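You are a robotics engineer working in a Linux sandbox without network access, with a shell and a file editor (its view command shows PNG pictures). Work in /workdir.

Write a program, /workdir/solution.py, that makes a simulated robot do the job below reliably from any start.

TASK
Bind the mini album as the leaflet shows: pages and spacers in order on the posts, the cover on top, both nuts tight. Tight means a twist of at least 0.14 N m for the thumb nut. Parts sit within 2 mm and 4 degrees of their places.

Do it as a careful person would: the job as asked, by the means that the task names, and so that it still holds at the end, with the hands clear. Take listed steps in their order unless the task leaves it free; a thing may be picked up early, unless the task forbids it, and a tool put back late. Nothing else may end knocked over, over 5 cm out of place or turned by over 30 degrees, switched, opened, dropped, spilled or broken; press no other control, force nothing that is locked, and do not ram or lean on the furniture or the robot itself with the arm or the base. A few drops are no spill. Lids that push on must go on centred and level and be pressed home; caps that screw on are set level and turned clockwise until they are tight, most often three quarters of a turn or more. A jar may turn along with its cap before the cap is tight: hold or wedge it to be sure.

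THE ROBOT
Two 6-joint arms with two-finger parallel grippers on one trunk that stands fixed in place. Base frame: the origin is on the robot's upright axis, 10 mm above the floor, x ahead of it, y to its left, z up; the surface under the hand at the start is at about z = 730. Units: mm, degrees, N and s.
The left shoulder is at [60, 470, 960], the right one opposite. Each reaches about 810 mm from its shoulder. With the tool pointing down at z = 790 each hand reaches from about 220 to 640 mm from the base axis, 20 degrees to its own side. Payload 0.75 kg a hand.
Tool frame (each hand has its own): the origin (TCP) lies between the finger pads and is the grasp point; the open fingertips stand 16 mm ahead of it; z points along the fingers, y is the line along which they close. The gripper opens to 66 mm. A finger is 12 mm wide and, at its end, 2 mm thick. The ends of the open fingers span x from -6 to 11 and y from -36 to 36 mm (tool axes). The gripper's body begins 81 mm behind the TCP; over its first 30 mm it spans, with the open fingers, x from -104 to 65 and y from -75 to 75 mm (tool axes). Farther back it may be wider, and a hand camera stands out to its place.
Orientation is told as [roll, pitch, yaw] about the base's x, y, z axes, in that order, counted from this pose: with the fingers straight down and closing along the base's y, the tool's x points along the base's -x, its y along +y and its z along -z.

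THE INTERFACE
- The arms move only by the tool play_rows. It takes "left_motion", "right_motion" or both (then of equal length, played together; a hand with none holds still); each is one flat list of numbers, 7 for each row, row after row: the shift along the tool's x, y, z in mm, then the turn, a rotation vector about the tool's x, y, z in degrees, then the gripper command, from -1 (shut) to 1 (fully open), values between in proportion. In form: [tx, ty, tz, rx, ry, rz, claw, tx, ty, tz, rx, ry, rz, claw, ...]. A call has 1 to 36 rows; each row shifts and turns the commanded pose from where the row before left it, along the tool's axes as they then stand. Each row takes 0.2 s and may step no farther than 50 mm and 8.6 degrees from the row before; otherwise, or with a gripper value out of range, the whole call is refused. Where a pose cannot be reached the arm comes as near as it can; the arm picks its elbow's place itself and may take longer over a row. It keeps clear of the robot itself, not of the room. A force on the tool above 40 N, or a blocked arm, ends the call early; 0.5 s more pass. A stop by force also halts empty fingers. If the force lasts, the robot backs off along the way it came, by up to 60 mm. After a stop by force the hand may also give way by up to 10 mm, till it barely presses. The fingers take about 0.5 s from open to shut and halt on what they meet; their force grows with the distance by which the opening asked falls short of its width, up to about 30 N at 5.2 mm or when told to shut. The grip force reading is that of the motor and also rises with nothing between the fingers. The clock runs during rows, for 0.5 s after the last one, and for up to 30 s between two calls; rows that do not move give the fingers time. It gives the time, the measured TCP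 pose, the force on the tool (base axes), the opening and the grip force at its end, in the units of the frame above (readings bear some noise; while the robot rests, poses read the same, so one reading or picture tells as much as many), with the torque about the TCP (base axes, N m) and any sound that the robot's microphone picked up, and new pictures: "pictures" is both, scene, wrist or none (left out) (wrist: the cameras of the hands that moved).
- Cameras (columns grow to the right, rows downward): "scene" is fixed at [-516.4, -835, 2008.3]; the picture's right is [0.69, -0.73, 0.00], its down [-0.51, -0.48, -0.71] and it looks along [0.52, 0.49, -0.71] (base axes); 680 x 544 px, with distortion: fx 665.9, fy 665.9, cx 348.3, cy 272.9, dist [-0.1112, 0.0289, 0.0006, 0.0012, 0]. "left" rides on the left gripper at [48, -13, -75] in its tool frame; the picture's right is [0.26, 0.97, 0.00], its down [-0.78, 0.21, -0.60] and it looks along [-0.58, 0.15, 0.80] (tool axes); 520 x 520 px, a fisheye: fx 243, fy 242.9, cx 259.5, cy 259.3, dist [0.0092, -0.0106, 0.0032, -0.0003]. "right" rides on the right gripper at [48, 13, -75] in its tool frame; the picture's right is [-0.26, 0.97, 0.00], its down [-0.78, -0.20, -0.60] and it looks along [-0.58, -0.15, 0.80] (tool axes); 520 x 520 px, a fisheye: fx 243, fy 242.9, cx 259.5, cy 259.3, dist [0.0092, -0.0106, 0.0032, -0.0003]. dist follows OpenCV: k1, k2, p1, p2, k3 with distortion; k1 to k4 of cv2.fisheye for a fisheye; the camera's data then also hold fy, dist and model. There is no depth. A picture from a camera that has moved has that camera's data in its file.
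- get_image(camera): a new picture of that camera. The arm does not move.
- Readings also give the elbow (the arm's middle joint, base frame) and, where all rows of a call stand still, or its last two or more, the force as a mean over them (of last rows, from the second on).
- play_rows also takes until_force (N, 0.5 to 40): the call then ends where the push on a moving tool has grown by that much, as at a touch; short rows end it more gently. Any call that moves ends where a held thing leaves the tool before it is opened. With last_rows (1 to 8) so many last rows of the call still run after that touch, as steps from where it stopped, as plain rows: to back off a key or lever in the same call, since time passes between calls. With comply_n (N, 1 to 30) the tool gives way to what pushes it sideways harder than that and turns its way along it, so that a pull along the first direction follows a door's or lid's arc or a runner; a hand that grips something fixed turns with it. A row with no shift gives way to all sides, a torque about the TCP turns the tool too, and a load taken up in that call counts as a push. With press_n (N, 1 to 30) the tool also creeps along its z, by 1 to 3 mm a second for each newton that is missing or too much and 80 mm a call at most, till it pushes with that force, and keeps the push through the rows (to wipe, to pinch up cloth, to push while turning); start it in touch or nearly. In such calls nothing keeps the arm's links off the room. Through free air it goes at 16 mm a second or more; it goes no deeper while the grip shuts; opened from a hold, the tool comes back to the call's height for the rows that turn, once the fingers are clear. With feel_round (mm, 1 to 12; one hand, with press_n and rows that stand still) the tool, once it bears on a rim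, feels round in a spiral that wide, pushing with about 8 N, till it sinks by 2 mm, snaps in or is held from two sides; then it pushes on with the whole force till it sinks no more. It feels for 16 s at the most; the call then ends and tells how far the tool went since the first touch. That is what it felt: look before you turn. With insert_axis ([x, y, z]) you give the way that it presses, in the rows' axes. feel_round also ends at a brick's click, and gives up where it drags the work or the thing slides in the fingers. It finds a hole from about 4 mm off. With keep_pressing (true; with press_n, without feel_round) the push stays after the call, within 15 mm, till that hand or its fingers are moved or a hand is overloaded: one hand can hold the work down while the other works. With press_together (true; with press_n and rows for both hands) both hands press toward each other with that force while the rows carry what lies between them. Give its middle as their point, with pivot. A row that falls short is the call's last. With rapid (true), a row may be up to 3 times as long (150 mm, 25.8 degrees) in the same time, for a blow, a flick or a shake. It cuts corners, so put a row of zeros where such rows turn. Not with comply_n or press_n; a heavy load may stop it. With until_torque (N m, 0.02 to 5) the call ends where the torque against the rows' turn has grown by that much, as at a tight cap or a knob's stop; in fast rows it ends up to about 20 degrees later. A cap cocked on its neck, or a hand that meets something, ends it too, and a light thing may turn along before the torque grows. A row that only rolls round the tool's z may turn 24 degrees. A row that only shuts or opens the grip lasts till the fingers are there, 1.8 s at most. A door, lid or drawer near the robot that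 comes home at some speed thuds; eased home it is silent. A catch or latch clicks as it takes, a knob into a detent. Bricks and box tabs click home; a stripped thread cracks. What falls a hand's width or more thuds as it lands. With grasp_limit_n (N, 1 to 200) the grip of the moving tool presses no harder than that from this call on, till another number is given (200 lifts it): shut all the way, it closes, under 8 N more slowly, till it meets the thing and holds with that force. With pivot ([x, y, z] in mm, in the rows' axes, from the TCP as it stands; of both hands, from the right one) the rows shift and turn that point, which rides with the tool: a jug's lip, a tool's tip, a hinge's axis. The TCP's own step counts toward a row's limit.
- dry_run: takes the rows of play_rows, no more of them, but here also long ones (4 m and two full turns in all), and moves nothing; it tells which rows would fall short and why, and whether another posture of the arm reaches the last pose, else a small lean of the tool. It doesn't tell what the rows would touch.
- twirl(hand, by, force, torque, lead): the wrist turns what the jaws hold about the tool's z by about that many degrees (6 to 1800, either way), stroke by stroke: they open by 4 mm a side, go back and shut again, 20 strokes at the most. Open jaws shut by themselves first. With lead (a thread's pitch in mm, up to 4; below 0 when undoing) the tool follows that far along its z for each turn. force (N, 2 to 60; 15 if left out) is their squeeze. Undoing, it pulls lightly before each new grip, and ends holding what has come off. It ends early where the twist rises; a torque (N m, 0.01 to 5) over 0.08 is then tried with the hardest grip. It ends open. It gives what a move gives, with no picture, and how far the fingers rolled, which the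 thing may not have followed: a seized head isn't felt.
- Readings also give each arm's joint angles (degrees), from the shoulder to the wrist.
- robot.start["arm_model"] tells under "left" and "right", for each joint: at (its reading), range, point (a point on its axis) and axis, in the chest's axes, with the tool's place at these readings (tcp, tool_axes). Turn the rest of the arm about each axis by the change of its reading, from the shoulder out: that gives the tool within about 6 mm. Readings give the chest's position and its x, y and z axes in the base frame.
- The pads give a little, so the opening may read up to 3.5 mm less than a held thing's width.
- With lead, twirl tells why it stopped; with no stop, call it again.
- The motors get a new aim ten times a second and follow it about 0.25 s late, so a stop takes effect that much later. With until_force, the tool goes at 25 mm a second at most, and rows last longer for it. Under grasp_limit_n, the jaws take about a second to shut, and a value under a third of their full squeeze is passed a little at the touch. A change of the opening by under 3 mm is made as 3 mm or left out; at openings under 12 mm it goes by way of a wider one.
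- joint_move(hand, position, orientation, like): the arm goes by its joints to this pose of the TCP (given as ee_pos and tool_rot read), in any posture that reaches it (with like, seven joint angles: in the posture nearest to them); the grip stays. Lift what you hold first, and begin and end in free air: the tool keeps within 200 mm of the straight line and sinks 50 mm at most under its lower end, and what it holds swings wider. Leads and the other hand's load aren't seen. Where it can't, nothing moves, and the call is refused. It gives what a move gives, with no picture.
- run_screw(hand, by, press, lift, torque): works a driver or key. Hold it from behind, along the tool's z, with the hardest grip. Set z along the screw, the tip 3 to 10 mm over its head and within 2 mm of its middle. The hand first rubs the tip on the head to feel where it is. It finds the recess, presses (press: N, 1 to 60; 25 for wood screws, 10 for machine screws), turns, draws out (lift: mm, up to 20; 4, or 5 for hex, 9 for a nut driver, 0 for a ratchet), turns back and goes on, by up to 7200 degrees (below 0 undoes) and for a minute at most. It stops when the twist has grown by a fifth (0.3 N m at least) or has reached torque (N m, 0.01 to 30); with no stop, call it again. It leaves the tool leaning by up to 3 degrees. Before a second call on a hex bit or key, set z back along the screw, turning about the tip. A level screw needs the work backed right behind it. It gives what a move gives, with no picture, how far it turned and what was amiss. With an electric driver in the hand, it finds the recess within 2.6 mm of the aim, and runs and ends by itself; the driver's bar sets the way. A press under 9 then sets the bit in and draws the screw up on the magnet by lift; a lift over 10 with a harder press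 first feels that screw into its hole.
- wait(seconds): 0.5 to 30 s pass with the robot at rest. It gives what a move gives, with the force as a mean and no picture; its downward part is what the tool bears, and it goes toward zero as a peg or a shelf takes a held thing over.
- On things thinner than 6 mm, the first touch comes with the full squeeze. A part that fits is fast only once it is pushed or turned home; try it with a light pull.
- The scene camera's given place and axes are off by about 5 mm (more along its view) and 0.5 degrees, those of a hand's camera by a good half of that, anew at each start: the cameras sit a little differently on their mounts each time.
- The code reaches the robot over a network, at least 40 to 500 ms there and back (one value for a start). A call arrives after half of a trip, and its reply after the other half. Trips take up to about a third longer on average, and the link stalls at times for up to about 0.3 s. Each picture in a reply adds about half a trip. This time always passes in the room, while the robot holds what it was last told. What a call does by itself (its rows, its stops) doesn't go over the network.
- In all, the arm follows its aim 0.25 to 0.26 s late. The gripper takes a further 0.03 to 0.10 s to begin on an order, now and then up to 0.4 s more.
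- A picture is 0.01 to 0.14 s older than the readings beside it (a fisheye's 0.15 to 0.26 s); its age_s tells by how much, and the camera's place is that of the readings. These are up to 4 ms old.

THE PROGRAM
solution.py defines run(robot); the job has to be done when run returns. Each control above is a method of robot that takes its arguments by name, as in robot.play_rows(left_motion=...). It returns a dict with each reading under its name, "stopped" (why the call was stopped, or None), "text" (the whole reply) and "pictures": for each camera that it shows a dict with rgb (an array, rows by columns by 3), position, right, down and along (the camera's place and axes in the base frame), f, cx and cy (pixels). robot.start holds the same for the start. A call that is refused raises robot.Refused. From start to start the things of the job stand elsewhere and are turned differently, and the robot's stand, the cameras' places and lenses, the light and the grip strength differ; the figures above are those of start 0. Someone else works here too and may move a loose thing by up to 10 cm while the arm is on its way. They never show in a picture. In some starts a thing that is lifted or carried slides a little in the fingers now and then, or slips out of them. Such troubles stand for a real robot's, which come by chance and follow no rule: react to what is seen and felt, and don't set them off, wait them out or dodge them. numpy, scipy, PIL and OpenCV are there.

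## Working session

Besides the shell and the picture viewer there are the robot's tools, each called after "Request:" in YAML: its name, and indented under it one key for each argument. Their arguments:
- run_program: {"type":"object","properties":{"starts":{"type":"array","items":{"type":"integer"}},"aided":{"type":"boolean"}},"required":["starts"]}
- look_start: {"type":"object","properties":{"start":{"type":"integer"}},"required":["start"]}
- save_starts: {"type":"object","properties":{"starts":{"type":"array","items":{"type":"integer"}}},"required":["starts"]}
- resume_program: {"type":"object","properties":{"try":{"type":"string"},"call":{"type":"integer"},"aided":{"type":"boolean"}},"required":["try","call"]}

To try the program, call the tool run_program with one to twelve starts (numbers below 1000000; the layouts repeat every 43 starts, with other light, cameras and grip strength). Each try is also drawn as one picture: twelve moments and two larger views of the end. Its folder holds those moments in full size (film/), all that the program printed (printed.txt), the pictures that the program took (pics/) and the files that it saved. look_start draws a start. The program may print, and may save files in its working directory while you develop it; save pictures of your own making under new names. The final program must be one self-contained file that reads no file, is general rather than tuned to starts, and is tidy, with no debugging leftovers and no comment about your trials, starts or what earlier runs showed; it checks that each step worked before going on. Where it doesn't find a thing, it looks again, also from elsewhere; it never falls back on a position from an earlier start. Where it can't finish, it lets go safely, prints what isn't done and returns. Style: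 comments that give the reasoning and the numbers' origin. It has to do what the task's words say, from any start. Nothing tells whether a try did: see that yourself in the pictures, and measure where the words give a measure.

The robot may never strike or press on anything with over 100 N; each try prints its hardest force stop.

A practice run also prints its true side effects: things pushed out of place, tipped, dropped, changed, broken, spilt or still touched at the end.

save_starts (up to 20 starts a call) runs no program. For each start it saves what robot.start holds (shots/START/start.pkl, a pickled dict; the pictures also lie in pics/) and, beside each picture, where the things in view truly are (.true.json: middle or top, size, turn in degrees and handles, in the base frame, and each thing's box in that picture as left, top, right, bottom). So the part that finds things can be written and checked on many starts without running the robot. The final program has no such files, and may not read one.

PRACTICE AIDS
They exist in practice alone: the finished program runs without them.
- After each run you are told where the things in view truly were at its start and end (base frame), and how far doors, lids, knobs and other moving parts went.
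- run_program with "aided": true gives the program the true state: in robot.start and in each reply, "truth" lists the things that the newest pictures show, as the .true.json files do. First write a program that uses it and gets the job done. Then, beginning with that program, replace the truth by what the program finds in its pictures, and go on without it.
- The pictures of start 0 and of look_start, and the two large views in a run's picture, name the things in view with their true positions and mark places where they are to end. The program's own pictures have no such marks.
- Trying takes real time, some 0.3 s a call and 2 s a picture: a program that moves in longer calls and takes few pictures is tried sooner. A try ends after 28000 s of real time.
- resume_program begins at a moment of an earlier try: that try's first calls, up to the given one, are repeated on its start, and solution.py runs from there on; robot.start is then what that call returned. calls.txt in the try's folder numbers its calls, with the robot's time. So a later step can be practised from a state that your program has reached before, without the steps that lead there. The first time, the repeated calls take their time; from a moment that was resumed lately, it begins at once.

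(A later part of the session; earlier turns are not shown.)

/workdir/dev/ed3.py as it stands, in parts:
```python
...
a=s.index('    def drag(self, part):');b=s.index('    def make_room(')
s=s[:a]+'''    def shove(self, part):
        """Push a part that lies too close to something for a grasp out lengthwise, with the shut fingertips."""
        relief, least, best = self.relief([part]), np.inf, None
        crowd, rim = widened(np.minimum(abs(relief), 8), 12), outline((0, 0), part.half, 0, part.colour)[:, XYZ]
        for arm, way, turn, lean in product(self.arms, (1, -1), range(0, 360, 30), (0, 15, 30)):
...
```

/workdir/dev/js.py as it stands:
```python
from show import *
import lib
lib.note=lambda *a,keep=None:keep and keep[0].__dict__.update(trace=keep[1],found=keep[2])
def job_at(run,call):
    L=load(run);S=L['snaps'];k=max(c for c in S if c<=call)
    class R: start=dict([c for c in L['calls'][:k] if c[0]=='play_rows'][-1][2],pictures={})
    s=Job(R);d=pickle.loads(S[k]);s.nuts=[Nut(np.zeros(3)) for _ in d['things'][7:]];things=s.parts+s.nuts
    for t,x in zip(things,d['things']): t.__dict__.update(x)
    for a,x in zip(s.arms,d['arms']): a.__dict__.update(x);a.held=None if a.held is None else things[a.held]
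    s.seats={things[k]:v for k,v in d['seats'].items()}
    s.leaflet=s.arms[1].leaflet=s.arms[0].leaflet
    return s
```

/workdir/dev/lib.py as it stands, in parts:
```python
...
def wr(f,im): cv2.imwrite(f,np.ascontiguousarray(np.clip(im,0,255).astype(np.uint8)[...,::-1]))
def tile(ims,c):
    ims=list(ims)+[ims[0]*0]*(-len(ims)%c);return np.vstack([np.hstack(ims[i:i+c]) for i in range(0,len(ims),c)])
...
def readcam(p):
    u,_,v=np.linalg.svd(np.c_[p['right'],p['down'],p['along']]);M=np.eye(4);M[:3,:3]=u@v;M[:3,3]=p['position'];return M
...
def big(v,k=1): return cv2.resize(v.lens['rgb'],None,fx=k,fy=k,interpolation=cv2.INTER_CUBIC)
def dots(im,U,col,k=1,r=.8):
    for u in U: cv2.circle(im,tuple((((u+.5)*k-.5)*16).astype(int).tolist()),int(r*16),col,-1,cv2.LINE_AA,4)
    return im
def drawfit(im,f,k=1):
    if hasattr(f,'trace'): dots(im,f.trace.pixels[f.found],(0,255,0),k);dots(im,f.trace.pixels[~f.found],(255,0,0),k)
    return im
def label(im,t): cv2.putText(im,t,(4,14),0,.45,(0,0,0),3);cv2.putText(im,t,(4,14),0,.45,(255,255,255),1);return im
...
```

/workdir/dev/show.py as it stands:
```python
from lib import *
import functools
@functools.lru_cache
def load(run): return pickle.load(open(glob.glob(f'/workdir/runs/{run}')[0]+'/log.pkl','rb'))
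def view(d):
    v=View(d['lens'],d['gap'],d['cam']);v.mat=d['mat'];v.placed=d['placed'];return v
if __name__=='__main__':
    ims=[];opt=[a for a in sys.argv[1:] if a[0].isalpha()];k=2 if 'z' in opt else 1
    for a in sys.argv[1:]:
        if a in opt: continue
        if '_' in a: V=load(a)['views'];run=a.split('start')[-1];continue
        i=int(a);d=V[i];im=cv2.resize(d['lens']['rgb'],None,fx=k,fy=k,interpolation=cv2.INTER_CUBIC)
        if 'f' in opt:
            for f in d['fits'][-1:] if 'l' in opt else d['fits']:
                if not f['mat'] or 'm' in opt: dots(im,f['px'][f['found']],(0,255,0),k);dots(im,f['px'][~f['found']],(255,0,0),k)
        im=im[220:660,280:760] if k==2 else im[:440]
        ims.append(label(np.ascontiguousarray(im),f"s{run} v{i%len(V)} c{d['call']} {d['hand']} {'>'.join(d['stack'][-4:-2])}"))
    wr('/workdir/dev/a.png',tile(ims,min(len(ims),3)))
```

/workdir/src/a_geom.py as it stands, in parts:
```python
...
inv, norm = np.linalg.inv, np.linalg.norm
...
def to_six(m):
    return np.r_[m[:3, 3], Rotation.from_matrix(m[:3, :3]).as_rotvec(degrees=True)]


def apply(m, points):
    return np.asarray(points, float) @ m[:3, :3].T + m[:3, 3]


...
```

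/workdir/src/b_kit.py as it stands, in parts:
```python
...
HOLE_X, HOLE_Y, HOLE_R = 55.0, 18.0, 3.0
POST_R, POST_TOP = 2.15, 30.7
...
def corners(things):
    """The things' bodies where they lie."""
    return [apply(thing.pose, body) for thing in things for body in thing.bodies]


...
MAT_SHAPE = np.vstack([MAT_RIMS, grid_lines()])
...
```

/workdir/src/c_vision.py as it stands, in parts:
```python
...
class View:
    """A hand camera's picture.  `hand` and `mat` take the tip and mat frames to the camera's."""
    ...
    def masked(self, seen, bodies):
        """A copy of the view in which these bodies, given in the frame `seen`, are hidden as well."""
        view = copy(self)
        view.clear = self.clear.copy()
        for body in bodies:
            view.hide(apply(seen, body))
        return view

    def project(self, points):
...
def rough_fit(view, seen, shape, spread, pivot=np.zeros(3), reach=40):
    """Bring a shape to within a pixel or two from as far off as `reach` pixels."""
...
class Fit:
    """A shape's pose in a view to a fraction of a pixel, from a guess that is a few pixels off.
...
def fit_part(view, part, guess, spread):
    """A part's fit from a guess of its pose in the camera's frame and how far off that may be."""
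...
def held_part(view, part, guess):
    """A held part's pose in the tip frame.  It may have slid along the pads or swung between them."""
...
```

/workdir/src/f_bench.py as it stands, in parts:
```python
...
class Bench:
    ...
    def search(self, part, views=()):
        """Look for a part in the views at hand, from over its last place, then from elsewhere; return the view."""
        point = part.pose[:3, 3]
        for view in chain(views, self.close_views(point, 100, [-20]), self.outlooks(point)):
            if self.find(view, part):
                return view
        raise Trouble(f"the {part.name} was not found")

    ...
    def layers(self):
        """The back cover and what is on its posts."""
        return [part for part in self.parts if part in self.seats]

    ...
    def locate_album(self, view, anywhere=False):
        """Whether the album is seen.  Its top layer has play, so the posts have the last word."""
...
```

```bash
cd /workdir/dev && cat > re99.py <<'E'
from js import *
R='/workdir/runs/069_start99/pics/'
L=load('070_start99');ref=L['views'][39]
s=job_at('070_start99',90);arm=[a for a in s.arms if a.hand=='left'][0];sp=arm.held;in0=arm.in_hand.copy()
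def get(n,gap=ref['gap']):
    p=json.load(open(R+'%03d_left.json'%n));p['rgb']=cv2.imread(R+'%03d_left.png'%n)[...,::-1].copy()
    v=View(p,gap,ref['cam']);g=inv(readcam(p))@readcam(ref['lens'])@ref['mat'];piv=(inv(g)@v.hand)[:3,3]
    sp.pose=inv(g)@v.hand@arm.in_hand
    bare=v.masked(g,corners(s.parts+s.nuts))
    f=Fit(bare,g,MAT_SHAPE,(2,2,2,.5,.5,.5),piv)
    if f.least<.65: f=max(f,Fit(bare,rough_fit(bare,g,MAT_SHAPE,(3,3,3,1,1,1),piv,16),MAT_SHAPE,(3,3,3,1,1,1),piv),key=lambda f:f.count)
    v.mat=f.seen;v.q=f
    return v
seq=[(132,133,143),(146,147,154),(157,158,164),(167,168,173),(175,176,186),(202,203,215),(217,218,229),(231,232,243),(245,246,255),(257,258,264),(293,294,306),(308,309,319),(321,322,327)]
if __name__=='__main__':
  ims=[]
  for tri in seq:
    if tri[0] in (132,202,293): arm.in_hand=in0.copy()
    for k,n in enumerate(tri):
        v=get(n)
        for _ in range(2 if n in (132,202,293) else 1): arm.in_hand=held_part(v,sp,arm.in_hand)
        sp.pose=inv(v.mat)@v.hand@arm.in_hand
        m=v.masked(v.mat@sp.pose,[b*1.03 for b in sp.bodies])
        top=s.layers[-1]
        if k==0:
            ok=s.locate_album(m,n==132)
            if n==132: v=get(n);s.locate_album(m)
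        pg=fit_part(m,top,v.mat@top.pose,(4,4,0,0,0,3))
        rel=(apply(inv(s.back.pose)@sp.pose,sp.holes)-s.back.holes*[1,1,0]-[0,0,POST_TOP])
        print(n,'aHe'[k],'mat %.2f %.2f'%(v.q.share,v.q.least),'inhand',to_six(arm.in_hand),'album',to_six(s.back.pose)[[0,1,5]],'page-album',to_six(inv(v.mat@top.pose)@pg.seen)[[0,1,5]],'holes',rel.ravel().round(1) if k else '')
        if k==2:
            im=big(v,4);im=np.clip(im*1.8,0,255).astype(np.uint8)
            for h in range(2):
                c=v.project(apply(v.mat@sp.pose,sp.holes[h]+[0,0,3]));t=np.linspace(0,6.28,14)
                dots(im,v.project(apply(v.mat@s.back.pose,np.c_[s.back.holes[h,0]+POST_R*np.cos(t),HOLE_Y+POST_R*np.sin(t),POST_TOP+0*t])),(255,0,0),4)
                dots(im,v.project(apply(v.mat@sp.pose,sp.holes[h]*[1,1,0]+np.c_[3*np.cos(t),3*np.sin(t),3+0*t])),(0,255,0),4)
                x,y=(c*4).astype(int);ims.append(label(np.ascontiguousarray(im[y-100:y+100,x-100:x+100]),f'{n} {h}'))
  wr('a.png',tile(ims,8))
E
python re99.py
```

```text
132 a mat 0.89 0.85 inhand [-4.48  0.08  1.85 -0.01  0.49  0.16] album [ -72.71 -122.97   -0.22] page-album [ 0.13 -0.01 -0.09] holes 
133 H mat 0.88 0.86 inhand [-4.45  0.18  1.66  0.09  0.74  0.25] album [ -72.71 -122.97   -0.22] page-album [ 0.02  0.14 -0.02] holes [-2.7  0.8 11.1 -2.7  1.6  9.3]
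143 e mat 0.92 0.86 inhand [-4.48  0.18  2.27  0.69  2.01  0.23] album [ -72.71 -122.97   -0.22] page-album [ 0.7   0.29 -0.09] holes [ 4.6 -2.1 -0.7  4.6 -2.9 -1.8]
146 a mat 0.88 0.84 inhand [-4.5   0.16  2.07  0.2   1.92  0.24] album [ -72.2  -122.86   -0.22] page-album [ 0.38  0.08 -0.07] holes 
147 H mat 0.89 0.87 inhand [-4.75  1.1  -0.91  3.73  4.49  0.77] album [ -72.2  -122.86   -0.22] page-album [ 0.33  0.2  -0.05] holes [-1.7  0.9 13.1 -1.8  2.5  7.9]
154 e mat 0.90 0.85 inhand [-4.82  0.78  0.56  3.86  6.42  0.49] album [ -72.2  -122.86   -0.22] page-album [ 0.54  0.33 -0.23] holes [-0.7 -0.6 -1.1 -0.7 -0.9 -5.2]
157 a mat 0.81 0.74 inhand [-4.84  0.77  0.32  2.92  6.47  0.51] album [ -71.59 -122.9    -0.41] page-album [ 0.09  0.16 -0.15] holes 
158 H mat 0.97 0.96 inhand [-4.88  0.89  0.2   0.1   7.01  0.86] album [ -71.59 -122.9    -0.41] page-album [-0.01  0.41  0.04] holes [-3.7  0.6 11.6 -3.7  1.1  9.8]
164 e mat 0.91 0.84 inhand [-4.97  0.74  0.79  0.16  9.34  0.77] album [ -71.59 -122.9    -0.41] page-album [ 0.85  0.59 -0.1 ] holes [ 1.  -0.3 -0.8  0.9 -0.6 -5.1]
167 a mat 0.87 0.85 inhand [-4.97  0.67  0.98  0.63  9.21  0.67] album [ -70.71 -122.3    -0.57] page-album [ 0.16 -0.11  0.01] holes 
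168 H mat 0.95 0.95 inhand [-5.36  1.42 -1.13  3.79 11.15  0.89] album [ -70.71 -122.3    -0.57] page-album [0.07 0.07 0.09] holes [-2.5  1.5 11.4 -2.5  3.   7.3]
173 e mat 0.93 0.91 inhand [-5.17  0.98  0.3   4.1  10.42  0.51] album [ -70.71 -122.3    -0.57] page-album [ 0.23 -0.04  0.06] holes [ 0.4 -0.2 -5.1  0.4 -0.6 -2.6]
175 a mat 0.89 0.89 inhand [-5.14  0.98  0.24  3.54 10.39  0.53] album [ -71.02 -122.72   -0.2 ] page-album [ 0.11 -0.01 -0.04] holes 
176 H mat 0.95 0.94 inhand [-5.52  1.59 -1.4   5.06 11.96  0.78] album [ -71.02 -122.72   -0.2 ] page-album [-0.09  0.05 -0.03] holes [-2.1  1.8 10.3 -2.3  3.6  2.6]
186 e mat 0.95 0.91 inhand [-5.28  1.25 -0.39  4.97 11.25  0.57] album [ -71.02 -122.72   -0.2 ] page-album [-0.09  0.1   0.02] holes [ 1.7 -0.9  1.1  1.7 -1.2  1.8]
202 a mat 0.84 0.83 inhand [-3.07  0.31  2.18 -0.11  0.92  0.3 ] album [ -71.38 -122.74   -0.07] page-album [ 0.41  0.03 -0.13] holes 
203 H mat 0.90 0.87 inhand [-3.05  0.37  2.04 -0.06  1.06  0.35] album [ -71.38 -122.74   -0.07] page-album [ 0.28  0.16 -0.09] holes [-3.3  2.2 11.1 -3.4  3.2  7.9]
215 e mat 0.91 0.84 inhand [-3.06  0.37  2.65  0.12  3.06  0.37] album [ -71.38 -122.74   -0.07] page-album [ 3.88  1.2  -0.25] holes [ 6.5 -0.7 -1.1  6.4 -0.7 -3.4]
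217 a mat 0.83 0.78 inhand [-3.06  0.24  2.91  0.28  2.79  0.26] album [ -67.62 -121.8    -0.24] page-album [ 0.27  0.03 -0.13] holes 
218 H mat 0.90 0.86 inhand [-3.09  0.46  2.65  2.67  3.15  0.3 ] album [ -67.62 -121.8    -0.24] page-album [ 0.17  0.25 -0.06] holes [ 0.2  1.6 14.   0.2  2.  13. ]
229 e mat 0.87 0.80 inhand [-3.25  0.54  2.99  1.88  6.41  0.36] album [ -67.62 -121.8    -0.24] page-album [ 0.16  0.53 -0.17] holes [ 5.7  0.8 -0.9  5.6  0.3 -3.9]
231 a mat 0.80 0.71 inhand [-3.22  0.52  2.78  1.83  6.28  0.33] album [ -67.65 -121.48   -0.36] page-album [ 0.08 -0.01 -0.1 ] holes 
232 H mat 0.89 0.82 inhand [-3.21  0.64  2.97  1.96  6.45  0.47] album [ -67.65 -121.48   -0.36] page-album [-0.   -0.03 -0.17] holes [-3.  -0.1 12.1 -3.1  1.1  8.5]
243 e mat 0.93 0.87 inhand [-3.25  0.6   2.93  1.54  6.48  0.44] album [ -67.65 -121.48   -0.36] page-album [-0.05  0.11 -0.05] holes [ 3.6  1.1 -0.1  3.6  0.8  1.2]
245 a mat 0.83 0.77 inhand [-3.28  0.67  2.55  1.3   6.55  0.51] album [ -67.67 -121.46   -0.36] page-album [ 0.09  0.03 -0.07] holes 
246 H mat 0.93 0.92 inhand [-3.32  0.71  2.52  1.37  6.8   0.54] album [ -67.67 -121.46   -0.36] page-album [-0.03  0.13 -0.04] holes [-3.7 -0.6 11.6 -3.7 -0.2 10.4]
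255 e mat 0.94 0.91 inhand [-3.34  0.69  2.55  1.17  6.64  0.48] album [ -67.67 -121.46   -0.36] page-album [ 0.    0.14 -0.04] holes [ 2.7  0.4  3.1  2.6 -1.   8.1]
257 a mat 0.87 0.84 inhand [-3.34  0.67  2.34  0.88  6.76  0.52] album [ -67.64 -121.41   -0.47] page-album [ 0.11 -0.1  -0.01] holes 
258 H mat 0.94 0.91 inhand [-3.78  1.67 -0.73  3.63  9.58  1.03] album [ -67.64 -121.41   -0.47] page-album [-0.07  0.06  0.05] holes [-0.7  2.2 13.3 -0.7  3.2 10.2]
264 e mat 0.92 0.88 inhand [-4.01  1.41  0.69  3.94 12.72  0.95] album [ -67.64 -121.41   -0.47] page-album [ 0.98  0.43 -0.13] holes [ 0.9 -0.3 -1.1  0.7 -0.2 -7.8]
293 a mat 0.89 0.86 inhand [-1.59 -0.16 -0.15 -1.64 -0.05  0.06] album [ -66.83 -121.28   -0.46] page-album [ 0.34  0.08 -0.15] holes 
294 H mat 0.89 0.85 inhand [-1.61 -0.02 -0.17 -0.93  0.11  0.13] album [ -66.83 -121.28   -0.46] page-album [ 0.29  0.19 -0.09] holes [-4.7  0.1  8.8 -4.7 -0.4  8.1]
306 e mat 0.91 0.89 inhand [-1.67 -0.17 -0.46 -1.38  1.55 -0.01] album [ -66.83 -121.28   -0.46] page-album [ 2.9   0.68 -0.2 ] holes [ 6.5  0.2 -0.4  6.5 -0.3  0.5]
308 a mat 0.87 0.85 inhand [-1.7  -0.15 -0.98 -1.85  1.87  0.05] album [ -64.01 -120.85   -0.54] page-album [ 0.26  0.12 -0.1 ] holes 
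309 H mat 0.93 0.91 inhand [-1.7   0.02 -1.09 -1.35  2.24  0.18] album [ -64.01 -120.85   -0.54] page-album [ 0.12  0.29 -0.05] holes [-3.   0.2 10.4 -3.   0.2 10.2]
319 e mat 0.96 0.96 inhand [-1.8   0.14 -1.1  -1.49  5.06  0.26] album [ -64.01 -120.85   -0.54] page-album [ 0.89  0.31 -0.21] holes [ 9.2 -0.  -0.4  9.2 -0.7 -1.6]
321 a mat 0.88 0.87 inhand [-1.87 -0.17 -1.62 -1.61  4.48  0.07] album [ -63.13 -120.6    -0.86] page-album [ 0.21 -0.15  0.02] holes 
322 H mat 0.95 0.94 inhand [-2.74  1.44 -6.98  3.76  8.95  0.87] album [ -63.13 -120.6    -0.86] page-album [-0.01  0.01  0.13] holes [-3.3  0.  10.3 -3.6  2.5  2. ]
327 e mat 0.91 0.90 inhand [-2.17  0.67 -2.9   9.37  6.51 -0.19] album [ -63.13 -120.6    -0.86] page-album [3.37 0.93 0.08] holes [ 3.6  2.3 -5.   3.6  2.9 -6.7]
```

View /workdir/dev/a.png

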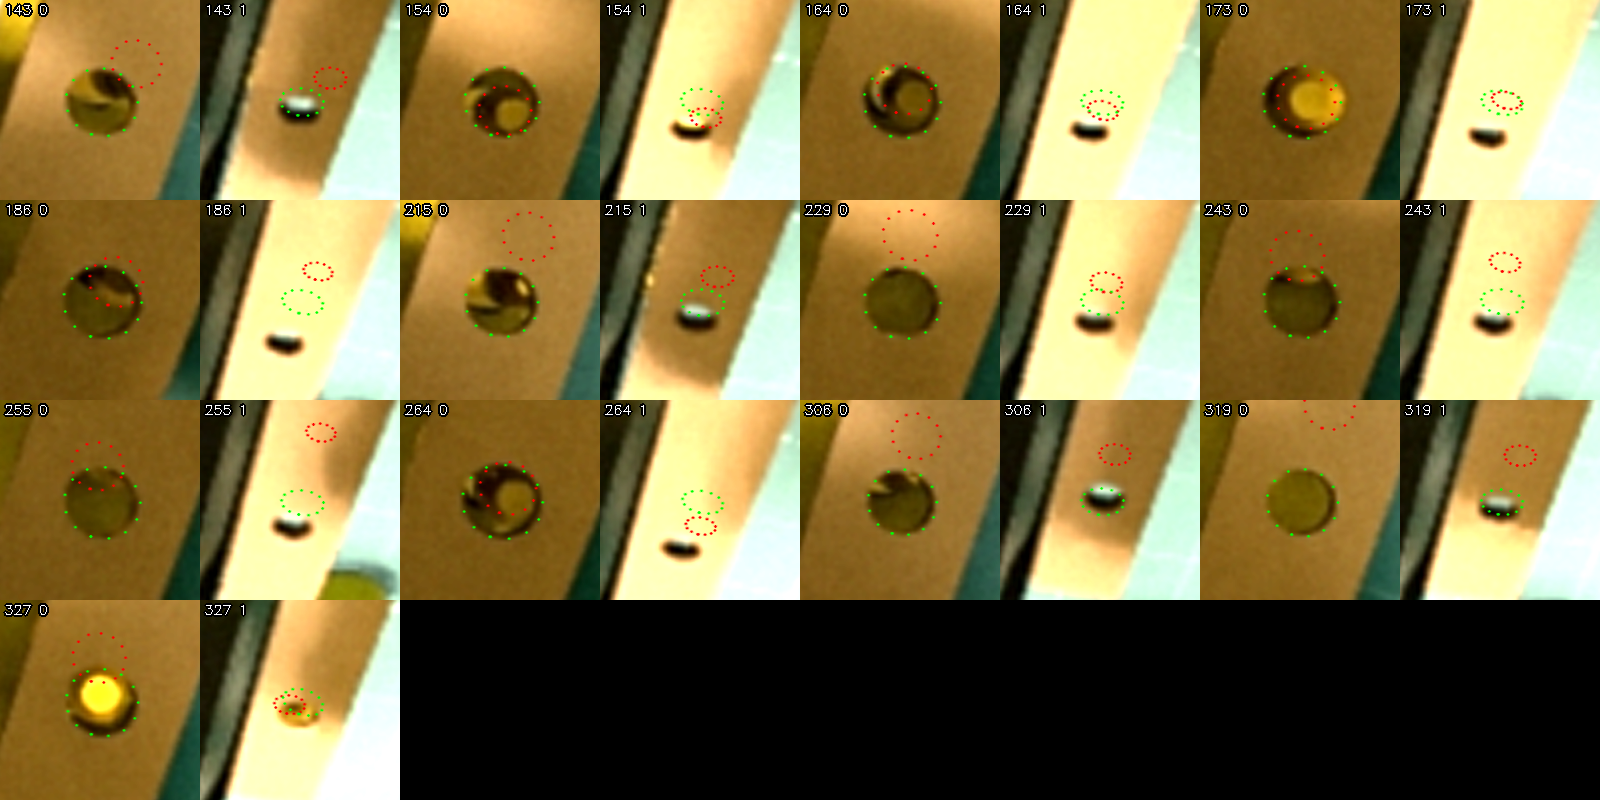

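```bash
cd /workdir && grep -n "hover\|peck" src/h_bind.py; cat > dev/pk.py <<'E'
import glob,re,numpy as np,collections
np.set_printoptions(suppress=True,precision=1,linewidth=200)
arr=lambda t:[np.array(x.split(),float) for x in re.findall(r'\[([-\d. e+]+)\]',t)]
rows=[];cnt=collections.defaultdict(list)
for f in sorted(glob.glob('/workdir/runs/0[5-7]*/notes.txt')):
    name=hand=None;k=0
    for l in open(f):
        m=re.search(r"plan (.*?) [\d.]+ \('(\w+)'",l)
        if m: name,hand=m.groups()
        if '# add_nut' in l: name='nut'
        if '# thread' in l: k=0;cnt[name].append(0);cur=name
        if ' hover ' in l: hov=arr(l)[-1]
        if ' peck ' in l and cnt[cur]:
            h,e=arr(l)[-2:];k+=1;cnt[cur][-1]=k
            rows.append((f.split('/')[3],cur,hand,k,h.max()<-(3.3 if len(h)==1 else 2),hov,e,h))
for n,v in cnt.items(): print(n,len(v),np.bincount(v))
for r in rows:
    if not r[4] and len(r[7])==2: print(r[0],r[1],r[2],r[3],r[5][:3],r[6],r[7])
E
python dev/pk.py | cut -c1-150 | head -120
```

```text
131:            note('  hover', to_six(inv(tip(0) @ arm.in_hand) @ arm.tip @ arm.in_hand))
134:            note(' peck', heights(), to_six(inv(tip(0) @ arm.in_hand) @ arm.held.pose))
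blue page 76 [21 54  1]
first spacer 69 [ 9 52  7  1]
yellow page 70 [15 52  3]
second spacer 65 [11 47  6  1]
green page 66 [10 52  4]
front cover 57 [ 2 52  3]
thumb nut 110 [  2 105   3]
052_start26 second spacer left 1 [-0.3 -1.5  1.6] [ 2.1  0.9 -0.8  0.6  0.5  0.2] [-0.3 -1.2]
052_start26 green page left 1 [0.4 1.  2.1] [ 3.1  4.1 -4.5  0.9 -4.5  0.6] [-8.5  0.2]
052_start28 second spacer left 1 [ 0.2 -0.6  0.6] [ 3.  -1.4  1.6  0.3 -0.5 -0.4] [1.1 2.1]
052_start28 second spacer left 2 [-0.1  0.1  3.4] [ 3.5  0.6  1.8  1.6 -0.4 -0.2] [1.4 2.2]
052_start29 front cover right 1 [0.3 0.6 1.6] [-6.7  5.1 -0.4  1.9 -0.  -0.4] [0.1 0.2]
053_start43 first spacer right 1 [-0.9 -0.2  4.8] [-6.1  2.4 -0.7 -0.4  0.1 -0.1] [-0.6 -0.8]
053_start44 second spacer left 1 [-0.3 -1.4 -0. ] [ 1.9 -1.8 -5.9  0.7 -4.8  0. ] [-10.5  -1.3]
053_start44 green page left 1 [0.4 0.7 3. ] [ 5.7  7.1 -0.5  1.7 -0.1  0.3] [-0.1  0.1]
053_start48 yellow page left 1 [0.8 1.2 2.6] [ 3.   5.3 -0.5  1.2  0.   0.4] [-0.1 -0.1]
054_start52 first spacer right 1 [ 0.2 -0.5  1.5] [ 1.7 -0.8 -1.4  1.1  2.9  1.1] [ 1.4 -4.1]
054_start53 yellow page left 1 [1.9 2.5 1.3] [ 4.   3.3 -0.4  1.6 -0.   0. ] [0.1 0.2]
054_start55 front cover right 1 [-0.1  0.9  2.7] [-1.1  2.1 -3.6  0.5 -4.  -0. ] [-7.3  0.3]
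054_start58 first spacer right 1 [-0.3  1.2  4.5] [-7.   3.6 -1.6  1.9  0.   0.3] [-1.6 -1.6]
054_start60 first spacer right 1 [-0.6 -1.8  5.9] [-0.9  1.2  0.9  0.1 -0.5 -0.4] [0.4 1.4]
054_start61 green page right 1 [-0.1 -2.   0. ] [-0.9 -0.6 -4.1  0.4  4.   0.4] [-0.1 -7.8]
057_start100 first spacer right 1 [ 0.1 -1.   1.9] [-2.1 -0.4  2.   1.2  1.   0.3] [3. 1.]
057_start63 second spacer left 1 [1.  0.3 4.8] [ 4.9  4.8 -0.5  0.1 -0.2  0.4] [-0.7 -0.4]
057_start64 yellow page left 1 [0.4 0.4 2.5] [ 1.1  2.5 -4.7  0.5  4.8 -0.1] [ 0.1 -9.1]
057_start68 second spacer left 1 [-1.  -0.4 -0.2] [-0.2 -1.5 -2.4 -2.2 -3.9 -0.6] [-6.2  1.4]
057_start70 second spacer left 1 [ 0.  -1.6  0. ] [ 2.4  0.9 -0.7  2.3 -0.  -0.1] [-0.7 -0.6]
057_start72 first spacer right 1 [-0.1 -0.1  2.3] [-1.6  0.1 -3.   1.4  1.6 -0. ] [-1.4 -4.6]
060_start31 blue page right 1 [-0.2  0.4  2.3] [-5.9  2.3 -0.5  1.2 -0.  -0.6] [-0.2 -0.1]
060_start31 first spacer right 1 [-0.3 -0.8  1.8] [-0.9 -0.5 -2.1  1.5  2.3  0.9] [ 0.2 -4.3]
060_start31 first spacer right 2 [0.2 0.5 2.3] [-3.4  0.1 -0.1  0.7  0.5 -0.5] [ 0.3 -0.6]
060_start32 yellow page left 1 [1.1 0.4 2.4] [ 7.4  3.9 -0.7  1.9 -0.  -0.2] [-0.1 -0.1]
060_start37 green page left 1 [1.9 1.9 3.1] [ 6.9  4.7 -0.6  1.8 -0.1  0.3] [-0.1  0.1]
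062_start27 first spacer right 1 [-0.8 -0.5  4. ] [-2.5  0.2  1.2 -0.7  0.1 -0.4] [1.3 1.1]
062_start27 green page left 1 [0.1 1.2 3.7] [ 6.   5.8 -0.6  1.6 -0.1  0.2] [-0.1  0.1]
065_start11 front cover left 1 [0.8 0.5 2.8] [ 7.5  3.8 -0.3  1.4 -0.1  0.3] [0.  0.2]
066_start22 first spacer right 1 [-0.7 -1.1  1.9] [-2.2  0.2 -0.1  1.6 -0.1 -0. ] [-0.2  0. ]
066_start33 second spacer left 1 [1.4 0.5 4.2] [ 1.5 -1.  -0.5 -1.1  0.5 -0.2] [-0.  -0.9]
066_start9 front cover right 1 [ 0.4 -0.9  0.4] [-1.4 -0.9 -5.6  0.4  5.5  0.2] [ -0.2 -10.7]
```

```bash
cd /workdir && sed -i 's#0\[5-7\]\*#0[4-9]*#; /^for r in rows:/,$d' dev/pk.py && cat >> dev/pk.py <<'E'
for kind,sel in (('spacer',lambda n:'spacer' in n),('page',lambda n:'page' in n or 'cover' in n)):
    D=np.array([(r[5][0]*.88*(1 if r[2]=='left' else -1)+r[5][1]*.47,r[4],r[5][2]) for r in rows if sel(r[1]) and len(r[7])==2])
    print(kind)
    for lo,hi in zip((-9,-1.5,-1,-.5,0,.5,1,1.5),(-1.5,-1,-.5,0,.5,1,1.5,9)):
        k=(D[:,0]>=lo)&(D[:,0]<hi);print('  radial',lo,hi,k.sum(),'fail',int((1-D[k,1]).sum()))
    for lo,hi in zip((-9,0,.5,1,2,3,4),(0,.5,1,2,3,4,9)):
        k=(D[:,2]>=lo)&(D[:,2]<hi);print('  height',lo,hi,k.sum(),'fail',int((1-D[k,1]).sum()))
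E
python dev/pk.py; cd dev; cat > re99b.py <<'E'
from re99 import *
ims=[]
for tri in seq:
    if tri[0] in (132,202,293): arm.in_hand=in0.copy()
    for k,n in enumerate(tri):
        v=get(n);seen=v.hand@arm.in_hand
        a=fit_part(v,sp,seen,(1.5,1,1.5,2,3,1))
        if k==0: s.locate_album(v.masked(seen,[b*1.03 for b in sp.bodies]),n==132)
        arm.in_hand=inv(v.hand)@a.seen
        print(n,'aHe'[k],'%.2f %.2f %.0f'%(a.share,a.least,a.count),to_six(arm.in_hand))
        if n in (133,146,147,154,157,158,168,322): ims.append(label(np.ascontiguousarray(drawfit(np.clip(big(v,3)*1.5,0,255).astype(np.uint8),a,3)[30:1080,600:1100]),str(n)))
wr('a.png',tile(ims,4))
E
python re99b.py; grep -n -A32 "^def kit_parts" ../src/b_kit.py; grep -n -B2 -A28 "^class Part" ../src/b_kit.py
```

```text
blue page 104 [26 76  1  1]
first spacer 94 [10 72 10  2]
yellow page 104 [25 71  8]
second spacer 90 [13 68  8  1]
green page 92 [16 69  6  1]
front cover 79 [ 4 71  4]
thumb nut 153 [  7 142   4]
spacer
  radial -9 -1.5 0 fail 0
  radial -1.5 -1 7 fail 1
  radial -1 -0.5 33 fail 5
  radial -0.5 0 31 fail 6
  radial 0 0.5 30 fail 5
  radial 0.5 1 63 fail 5
  radial 1 1.5 18 fail 2
  radial 1.5 9 3 fail 1
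  height -9 0 14 fail 4
  height 0 0.5 8 fail 1
  height 0.5 1 11 fail 1
  height 1 2 38 fail 6
  height 2 3 46 fail 2
  height 3 4 49 fail 4
  height 4 9 19 fail 7
page
  radial -9 -1.5 1 fail 1
  radial -1.5 -1 15 fail 0
  radial -1 -0.5 52 fail 4
  radial -0.5 0 72 fail 5
  radial 0 0.5 84 fail 3
  radial 0.5 1 63 fail 8
  radial 1 1.5 38 fail 4
  radial 1.5 9 6 fail 2
  height -9 0 14 fail 1
  height 0 0.5 20 fail 3
  height 0.5 1 29 fail 0
  height 1 2 74 fail 3
  height 2 3 105 fail 10
  height 3 4 71 fail 8
  height 4 9 18 fail 2
132 a 0.79 0.75 54 [-4.49  0.11  1.74 -0.14  0.57  0.19]
133 H 0.81 0.79 56 [-4.45  0.2   1.59  0.04  0.8   0.26]
143 e 0.82 0.78 56 [-4.49  0.19  2.24  0.68  2.04  0.23]
146 a 0.82 0.78 56 [-4.5   0.17  2.05  0.2   1.94  0.24]
147 H 0.78 0.76 54 [-4.8   1.06 -0.87  2.65  4.28  0.77]
154 e 0.77 0.74 54 [-4.93  0.92  0.02  2.63  6.74  0.63]
157 a 0.84 0.80 58 [-4.89  0.84 -0.03  2.21  6.77  0.63]
158 H 0.76 0.72 53 [-4.95  1.05 -0.47 -0.81  7.59  1.08]
164 e 0.79 0.76 53 [-4.7   0.34  2.65  3.72  7.76  0.09]
167 a 0.79 0.75 54 [-4.8   0.44  1.92  2.24  8.35  0.3 ]
168 H 0.74 0.70 51 [-5.44  1.53 -1.46  4.87 11.34  0.82]
173 e 0.77 0.76 51 [-4.61  0.17  3.48  4.87  7.76 -0.18]
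175 a 0.80 0.76 53 [-4.66  0.24  2.76  3.5   8.24 -0.02]
176 H 0.75 0.72 52 [-5.16  1.04  0.25  2.8  10.56  0.66]
186 e 0.81 0.78 56 [-5.02  0.92  0.74  2.87 10.46  0.59]
202 a 0.84 0.80 56 [-3.08  0.38  1.94 -0.17  1.09  0.35]
203 H 0.84 0.80 57 [-3.06  0.41  1.89 -0.04  1.16  0.38]
215 e 0.84 0.80 56 [-3.07  0.41  2.53  0.16  3.15  0.4 ]
217 a 0.87 0.83 58 [-3.06  0.26  2.83  0.36  2.85  0.27]
218 H 0.76 0.73 51 [-3.02  0.28  3.16  0.84  2.84  0.28]
229 e 0.83 0.79 55 [-3.16  0.34  3.61  0.58  5.96  0.32]
231 a 0.80 0.77 53 [-3.14  0.32  3.38  0.82  5.84  0.27]
232 H 0.82 0.78 54 [-3.14  0.48  3.5   1.15  6.05  0.41]
243 e 0.80 0.78 53 [-3.18  0.46  3.32  0.88  6.18  0.39]
245 a 0.80 0.77 53 [-3.22  0.54  2.95  0.82  6.24  0.45]
246 H 0.78 0.75 53 [-3.27  0.61  2.87  0.99  6.5   0.48]
255 e 0.82 0.78 55 [-3.29  0.6   2.85  0.83  6.43  0.44]
257 a 0.84 0.81 56 [-3.3   0.59  2.61  0.59  6.55  0.49]
258 H 0.74 0.69 51 [-3.76  1.6  -0.61  3.72  9.49  1.  ]
264 e 0.74 0.72 52 [-3.98  1.37  0.79  3.97 12.61  0.92]
293 a 0.86 0.83 56 [-1.59 -0.25  0.38 -1.25 -0.42 -0.03]
294 H 0.84 0.80 56 [-1.6  -0.09  0.16 -0.81 -0.12  0.07]
306 e 0.82 0.79 54 [-1.65 -0.23 -0.22 -1.39  1.36 -0.06]
308 a 0.83 0.79 55 [-1.69 -0.2  -0.76 -1.9   1.71  0.01]
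309 H 0.82 0.78 54 [-1.69 -0.03 -0.89 -1.41  2.1   0.14]
319 e 0.84 0.80 56 [-1.78  0.1  -0.94 -1.58  4.93  0.24]
321 a 0.83 0.79 55 [-1.86 -0.21 -1.46 -1.72  4.37  0.05]
322 H 0.78 0.74 54 [-2.48  1.01 -5.51  2.15  7.7   0.7 ]
327 e 0.74 0.64 50 [-2.19  0.69 -3.07  8.88  6.66 -0.14]
134:def kit_parts():
135-    """The back cover, then the layers in the order that the leaflet shows."""
136-    return [Part("back cover", "cream", (0, 60)),
137-            Part("blue page", "blue", (205, 110), tab=PHOTO_X[2], photo=3.0),
138-            Part("first spacer", "brown", (205, -60), width=14.0),
139-            Part("yellow page", "yellow", (-205, 20), tab=PHOTO_X[1], photo=3.0),
140-            Part("second spacer", "brown", (-205, -60), width=14.0),
141-            Part("green page", "green", (-205, 110), tab=PHOTO_X[0]),
142-            Part("front cover", "cream", (205, 20))]
143-
144-
145-def grid_lines():
146-    """The mat's printed grid, at three points for each square, none of them at a crossing."""
147-    third = GRID_STEP / 3
148-    x, y = 33.5 * third, 18.5 * third
149-    ends = [((GRID_STEP * i, -y), (GRID_STEP * i, y)) for i in range(-11, 12)]
150-    ends += [((-x, GRID_STEP * i), (x, GRID_STEP * i)) for i in range(-6, 7)]
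151-    lines = np.vstack([edge(a, b, 0, "mat", 0, third - 1e-6, LINE) for a, b in ends])
152-    return lines[(abs(lines[:, :2] - PAD_MIDDLE) > PAD_HALF + 6).any(1)]
153-
154-
155-MAT_RIMS = np.vstack([outline((0, 0), MAT_HALF, 0, "mat", MAT_THICK, 12, 8),
156-                      outline(PAD_MIDDLE, PAD_HALF, PAD_TOP, "pad", PAD_TOP, 7, 6)])
157-MAT_SHAPE = np.vstack([MAT_RIMS, grid_lines()])
158-KIT_SHAPE = np.vstack([MAT_RIMS] + [moved(p.slot, p.shape) for p in kit_parts()])
56-
57-
58:class Part:
59-    """A cover, page or spacer: how it looks, where the kit keeps it, and where it was last seen."""
60-
61-    def __init__(self, name, colour, slot, width=50.0, tab=None, photo=0.0):
62-        self.name, self.colour, self.width, self.tab = name, colour, width, tab
63-        self.half = np.array([LENGTH, width]) / 2
64-        self.hole_y = HOLE_Y if width > 20 else 0.0
65-        self.holes = np.array([[x, self.hole_y, 0] for x in (-HOLE_X, HOLE_X)])
66-        self.plugs = [hole + box((-4.5, -4.5, THICK), (4.5, 4.5, THICK)) for hole in self.holes]     # what posts hide
67-        self.slot = self.pose = pose(*slot, PAD_TOP)
68-        self.mark = colour, 0.0, self.half              # the patch that gives it away: colour, y, half size
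69-        self.bodies = [box((*-self.half, 0), (*self.half, THICK + photo))]
70-        rim = outline((0, 0), self.half, THICK, colour, THICK, 3.0)
71-        if name == "back cover":
72-            pieces = [rim]
73-            self.bodies += [box((x - POST_R, HOLE_Y - POST_R, 0), (x + POST_R, HOLE_Y + POST_R, POST_TOP))
74-                            for x in (-HOLE_X, HOLE_X)]
75-        elif name == "front cover":                     # its spine band begins at y = 11
76-            rim[rim[:, 1] > 11, RGB], rim[rim[:, 1] > 11, KIND] = COLOUR["red"], VIVID
77-            self.mark = "red", HOLE_Y, (LENGTH / 2, 7)
78-            pieces = [rim, edge((-78, 11), (78, 11), THICK, "red"), hole_rims(HOLE_Y, "red")]
79-        elif tab is None:
80-            pieces = [rim, hole_rims(0.0, colour)]
81-        else:                                           # a 40 x 7 tab and three 40 x 27 photos
82-            pieces = [rim[(rim[:, 1] > -24.9) | (abs(rim[:, 0] - tab) > 22)],
83-                      edge((tab - 16, -32), (tab + 16, -32), THICK, colour, THICK),
84-                      hole_rims(HOLE_Y, colour)]
85-            pieces += [outline((x, -7.5), (20, 13.5), THICK + photo, "white", photo, 2.0)
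86-                       for x in PHOTO_X]
```

View /workdir/dev/a.png

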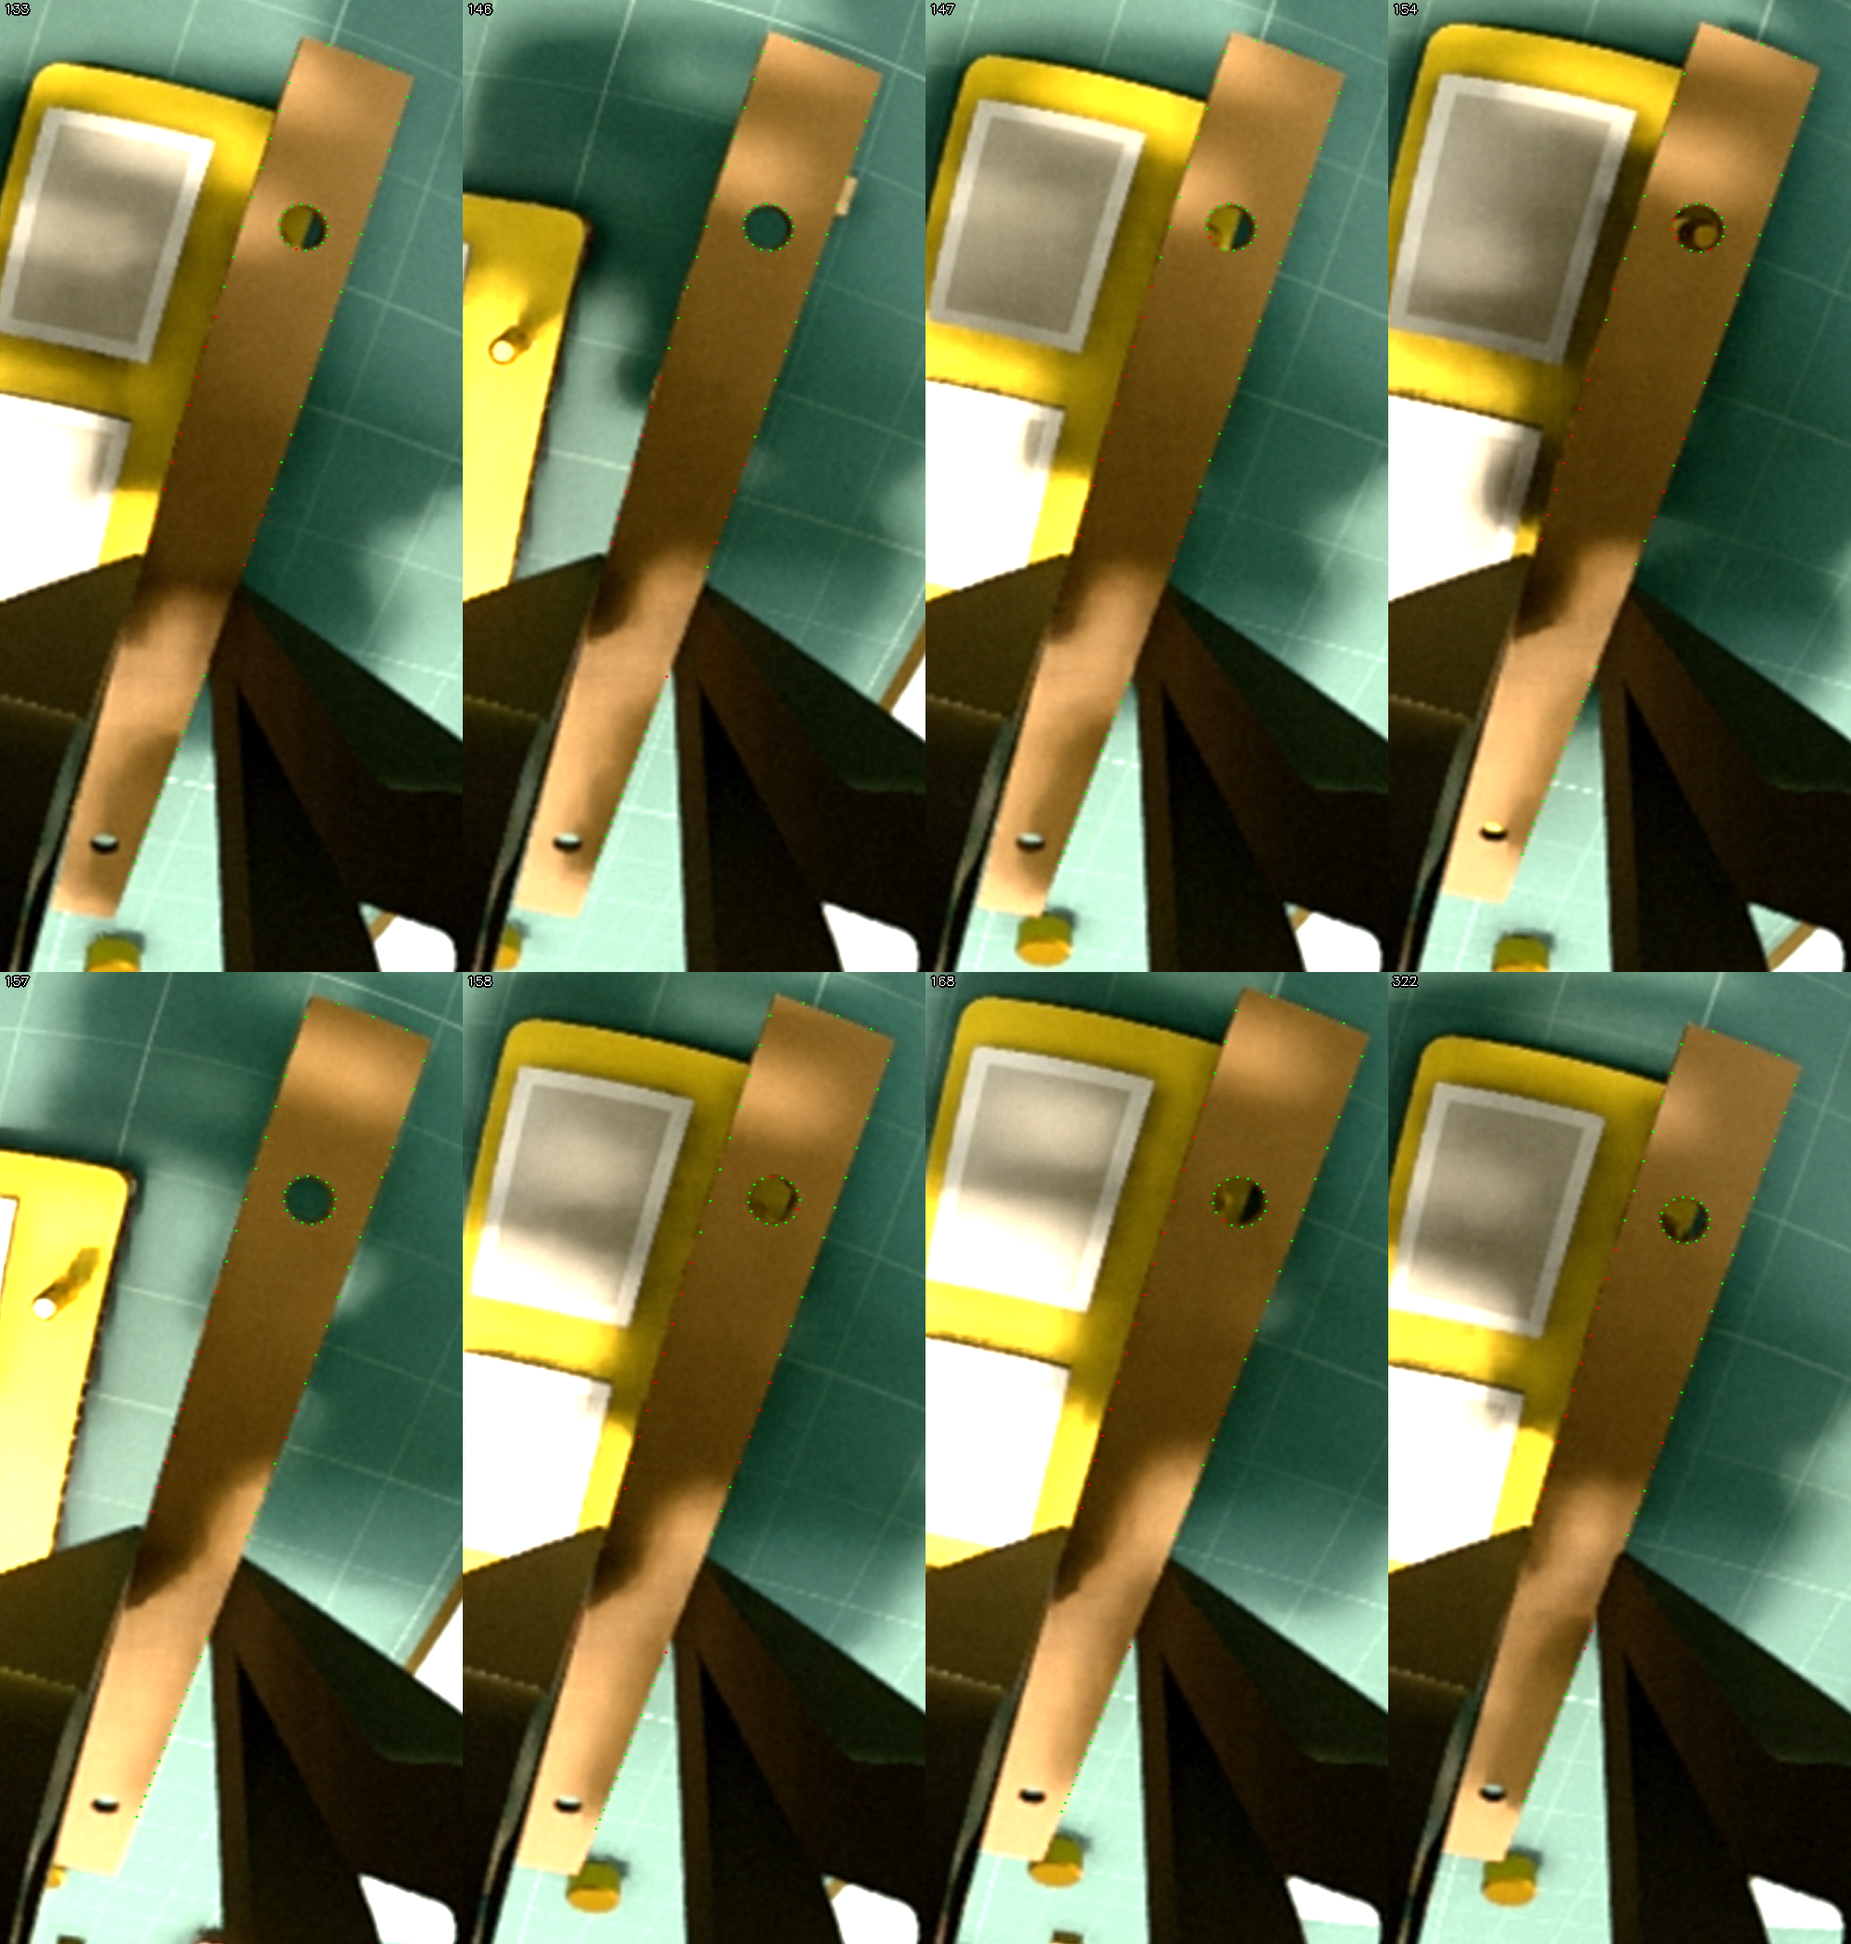

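```bash
cd /workdir/dev; grep -n -B3 -A12 "^FINGER_BODY" ../src/*.py; grep -n "\.hide(\|\.masked(\|\.clear" ../src/[a-y]*.py; cat > re99c.py <<'E'
from re99 import *
ims=[]
def ov(v):
    im=np.clip(big(v,2)*1.6,0,255).astype(np.uint8);m=cv2.resize(v.clear,None,fx=2,fy=2,interpolation=0)
    cv2.drawContours(im,cv2.findContours(m,cv2.RETR_LIST,cv2.CHAIN_APPROX_NONE)[0],-1,(255,0,255),1);return np.ascontiguousarray(im[350:900,250:800])
ims.append(ov(get(146)))
for d in L['views']:
    if 'thread' in d['stack'] and len(ims)<6 and d['call'] not in [] and (len(ims)==1 or abs(d['gap']-last)>3): ims.append(ov(view(d)));last=d['gap']
wr('a.png',tile(ims,3))
E
python re99c.py
```

```text
../src/c_vision.py-5-# One finger's outline as the hand camera sees it, in the tip frame (see Arm) with its pad at y = 0,
../src/c_vision.py-6-# and two boxes' worth of points that cover the finger and its knuckle.
../src/c_vision.py-7-FINGER_OUTLINE = np.array([[-16.3, 20.8, 42.7], [-7.8, 0.5, -1.3], [1.8, 0, 0.2], [23.3, 5.8, 59.7]])
../src/c_vision.py:8:FINGER_BODY = (np.vstack([FINGER_OUTLINE, [[-16.3, 2, 42.7], [23.3, 45, 59.7]]]),
../src/c_vision.py-9-               np.array([[x, y, z] for x, z in ((-20, 42), (-29, 45), (-33, 60), (-25, 85), (30, 62))
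../src/c_vision.py-10-                         for y in (4, 28)]))
../src/c_vision.py-11-
../src/c_vision.py-12-
../src/c_vision.py-13-class View:
../src/c_vision.py-14-    """A hand camera's picture.  `hand` and `mat` take the tip and mat frames to the camera's."""
../src/c_vision.py-15-
../src/c_vision.py-16-    def __init__(self, picture, gap, hand):
../src/c_vision.py-17-        self.lens = picture
../src/c_vision.py-18-        self.rgb = picture["rgb"].astype(np.float32)
../src/c_vision.py-19-        self.soft = cv2.GaussianBlur(self.rgb, (0, 0), 0.7)
../src/c_vision.py-20-        self.gap, self.hand, self.mat = gap, hand, None
../src/c_vision.py:21:        self.clear = np.zeros(self.rgb.shape[:2], np.uint8)       # where the room can be seen
../src/c_vision.py:22:        cv2.circle(self.clear, (int(picture["cx"]), int(picture["cy"])), 256, 1, -1)
../src/c_vision.py:23:        self.clear[430:] = 0
../src/c_vision.py:26:                self.hide(apply(hand, (body + [0, gap / 2, 0]) * [1, sign, 1]))
../src/c_vision.py:32:        cv2.fillConvexPoly(self.clear, cv2.convexHull(points.reshape(-1, 2).astype(np.int32)), 0)
../src/c_vision.py:37:        view.clear = self.clear.copy()
../src/c_vision.py:39:            view.hide(apply(seen, body))
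../src/c_vision.py:52:        ij = np.clip(np.rint(pixels).astype(int), 0, len(self.clear) - 1)
../src/c_vision.py:53:        return self.clear[ij[..., 1], ij[..., 0]] > 0
../src/c_vision.py:384:        view = view.masked(seen, part.plugs)
../src/e_arm.py:194:        bare = view.masked(guess, hidden)
../src/f_bench.py:109:            view = view.masked(view.mat @ held.pose, [body * 1.03 for body in held.bodies])
../src/f_bench.py:210:            for middle, score in nut_spots(view.masked(view.mat, hidden), ground, wooden):
../src/f_bench.py:275:            fit = fit_part(view.masked(guess, hidden), top, guess, spread or (2, 2, 1, 1, 1, 1))
```

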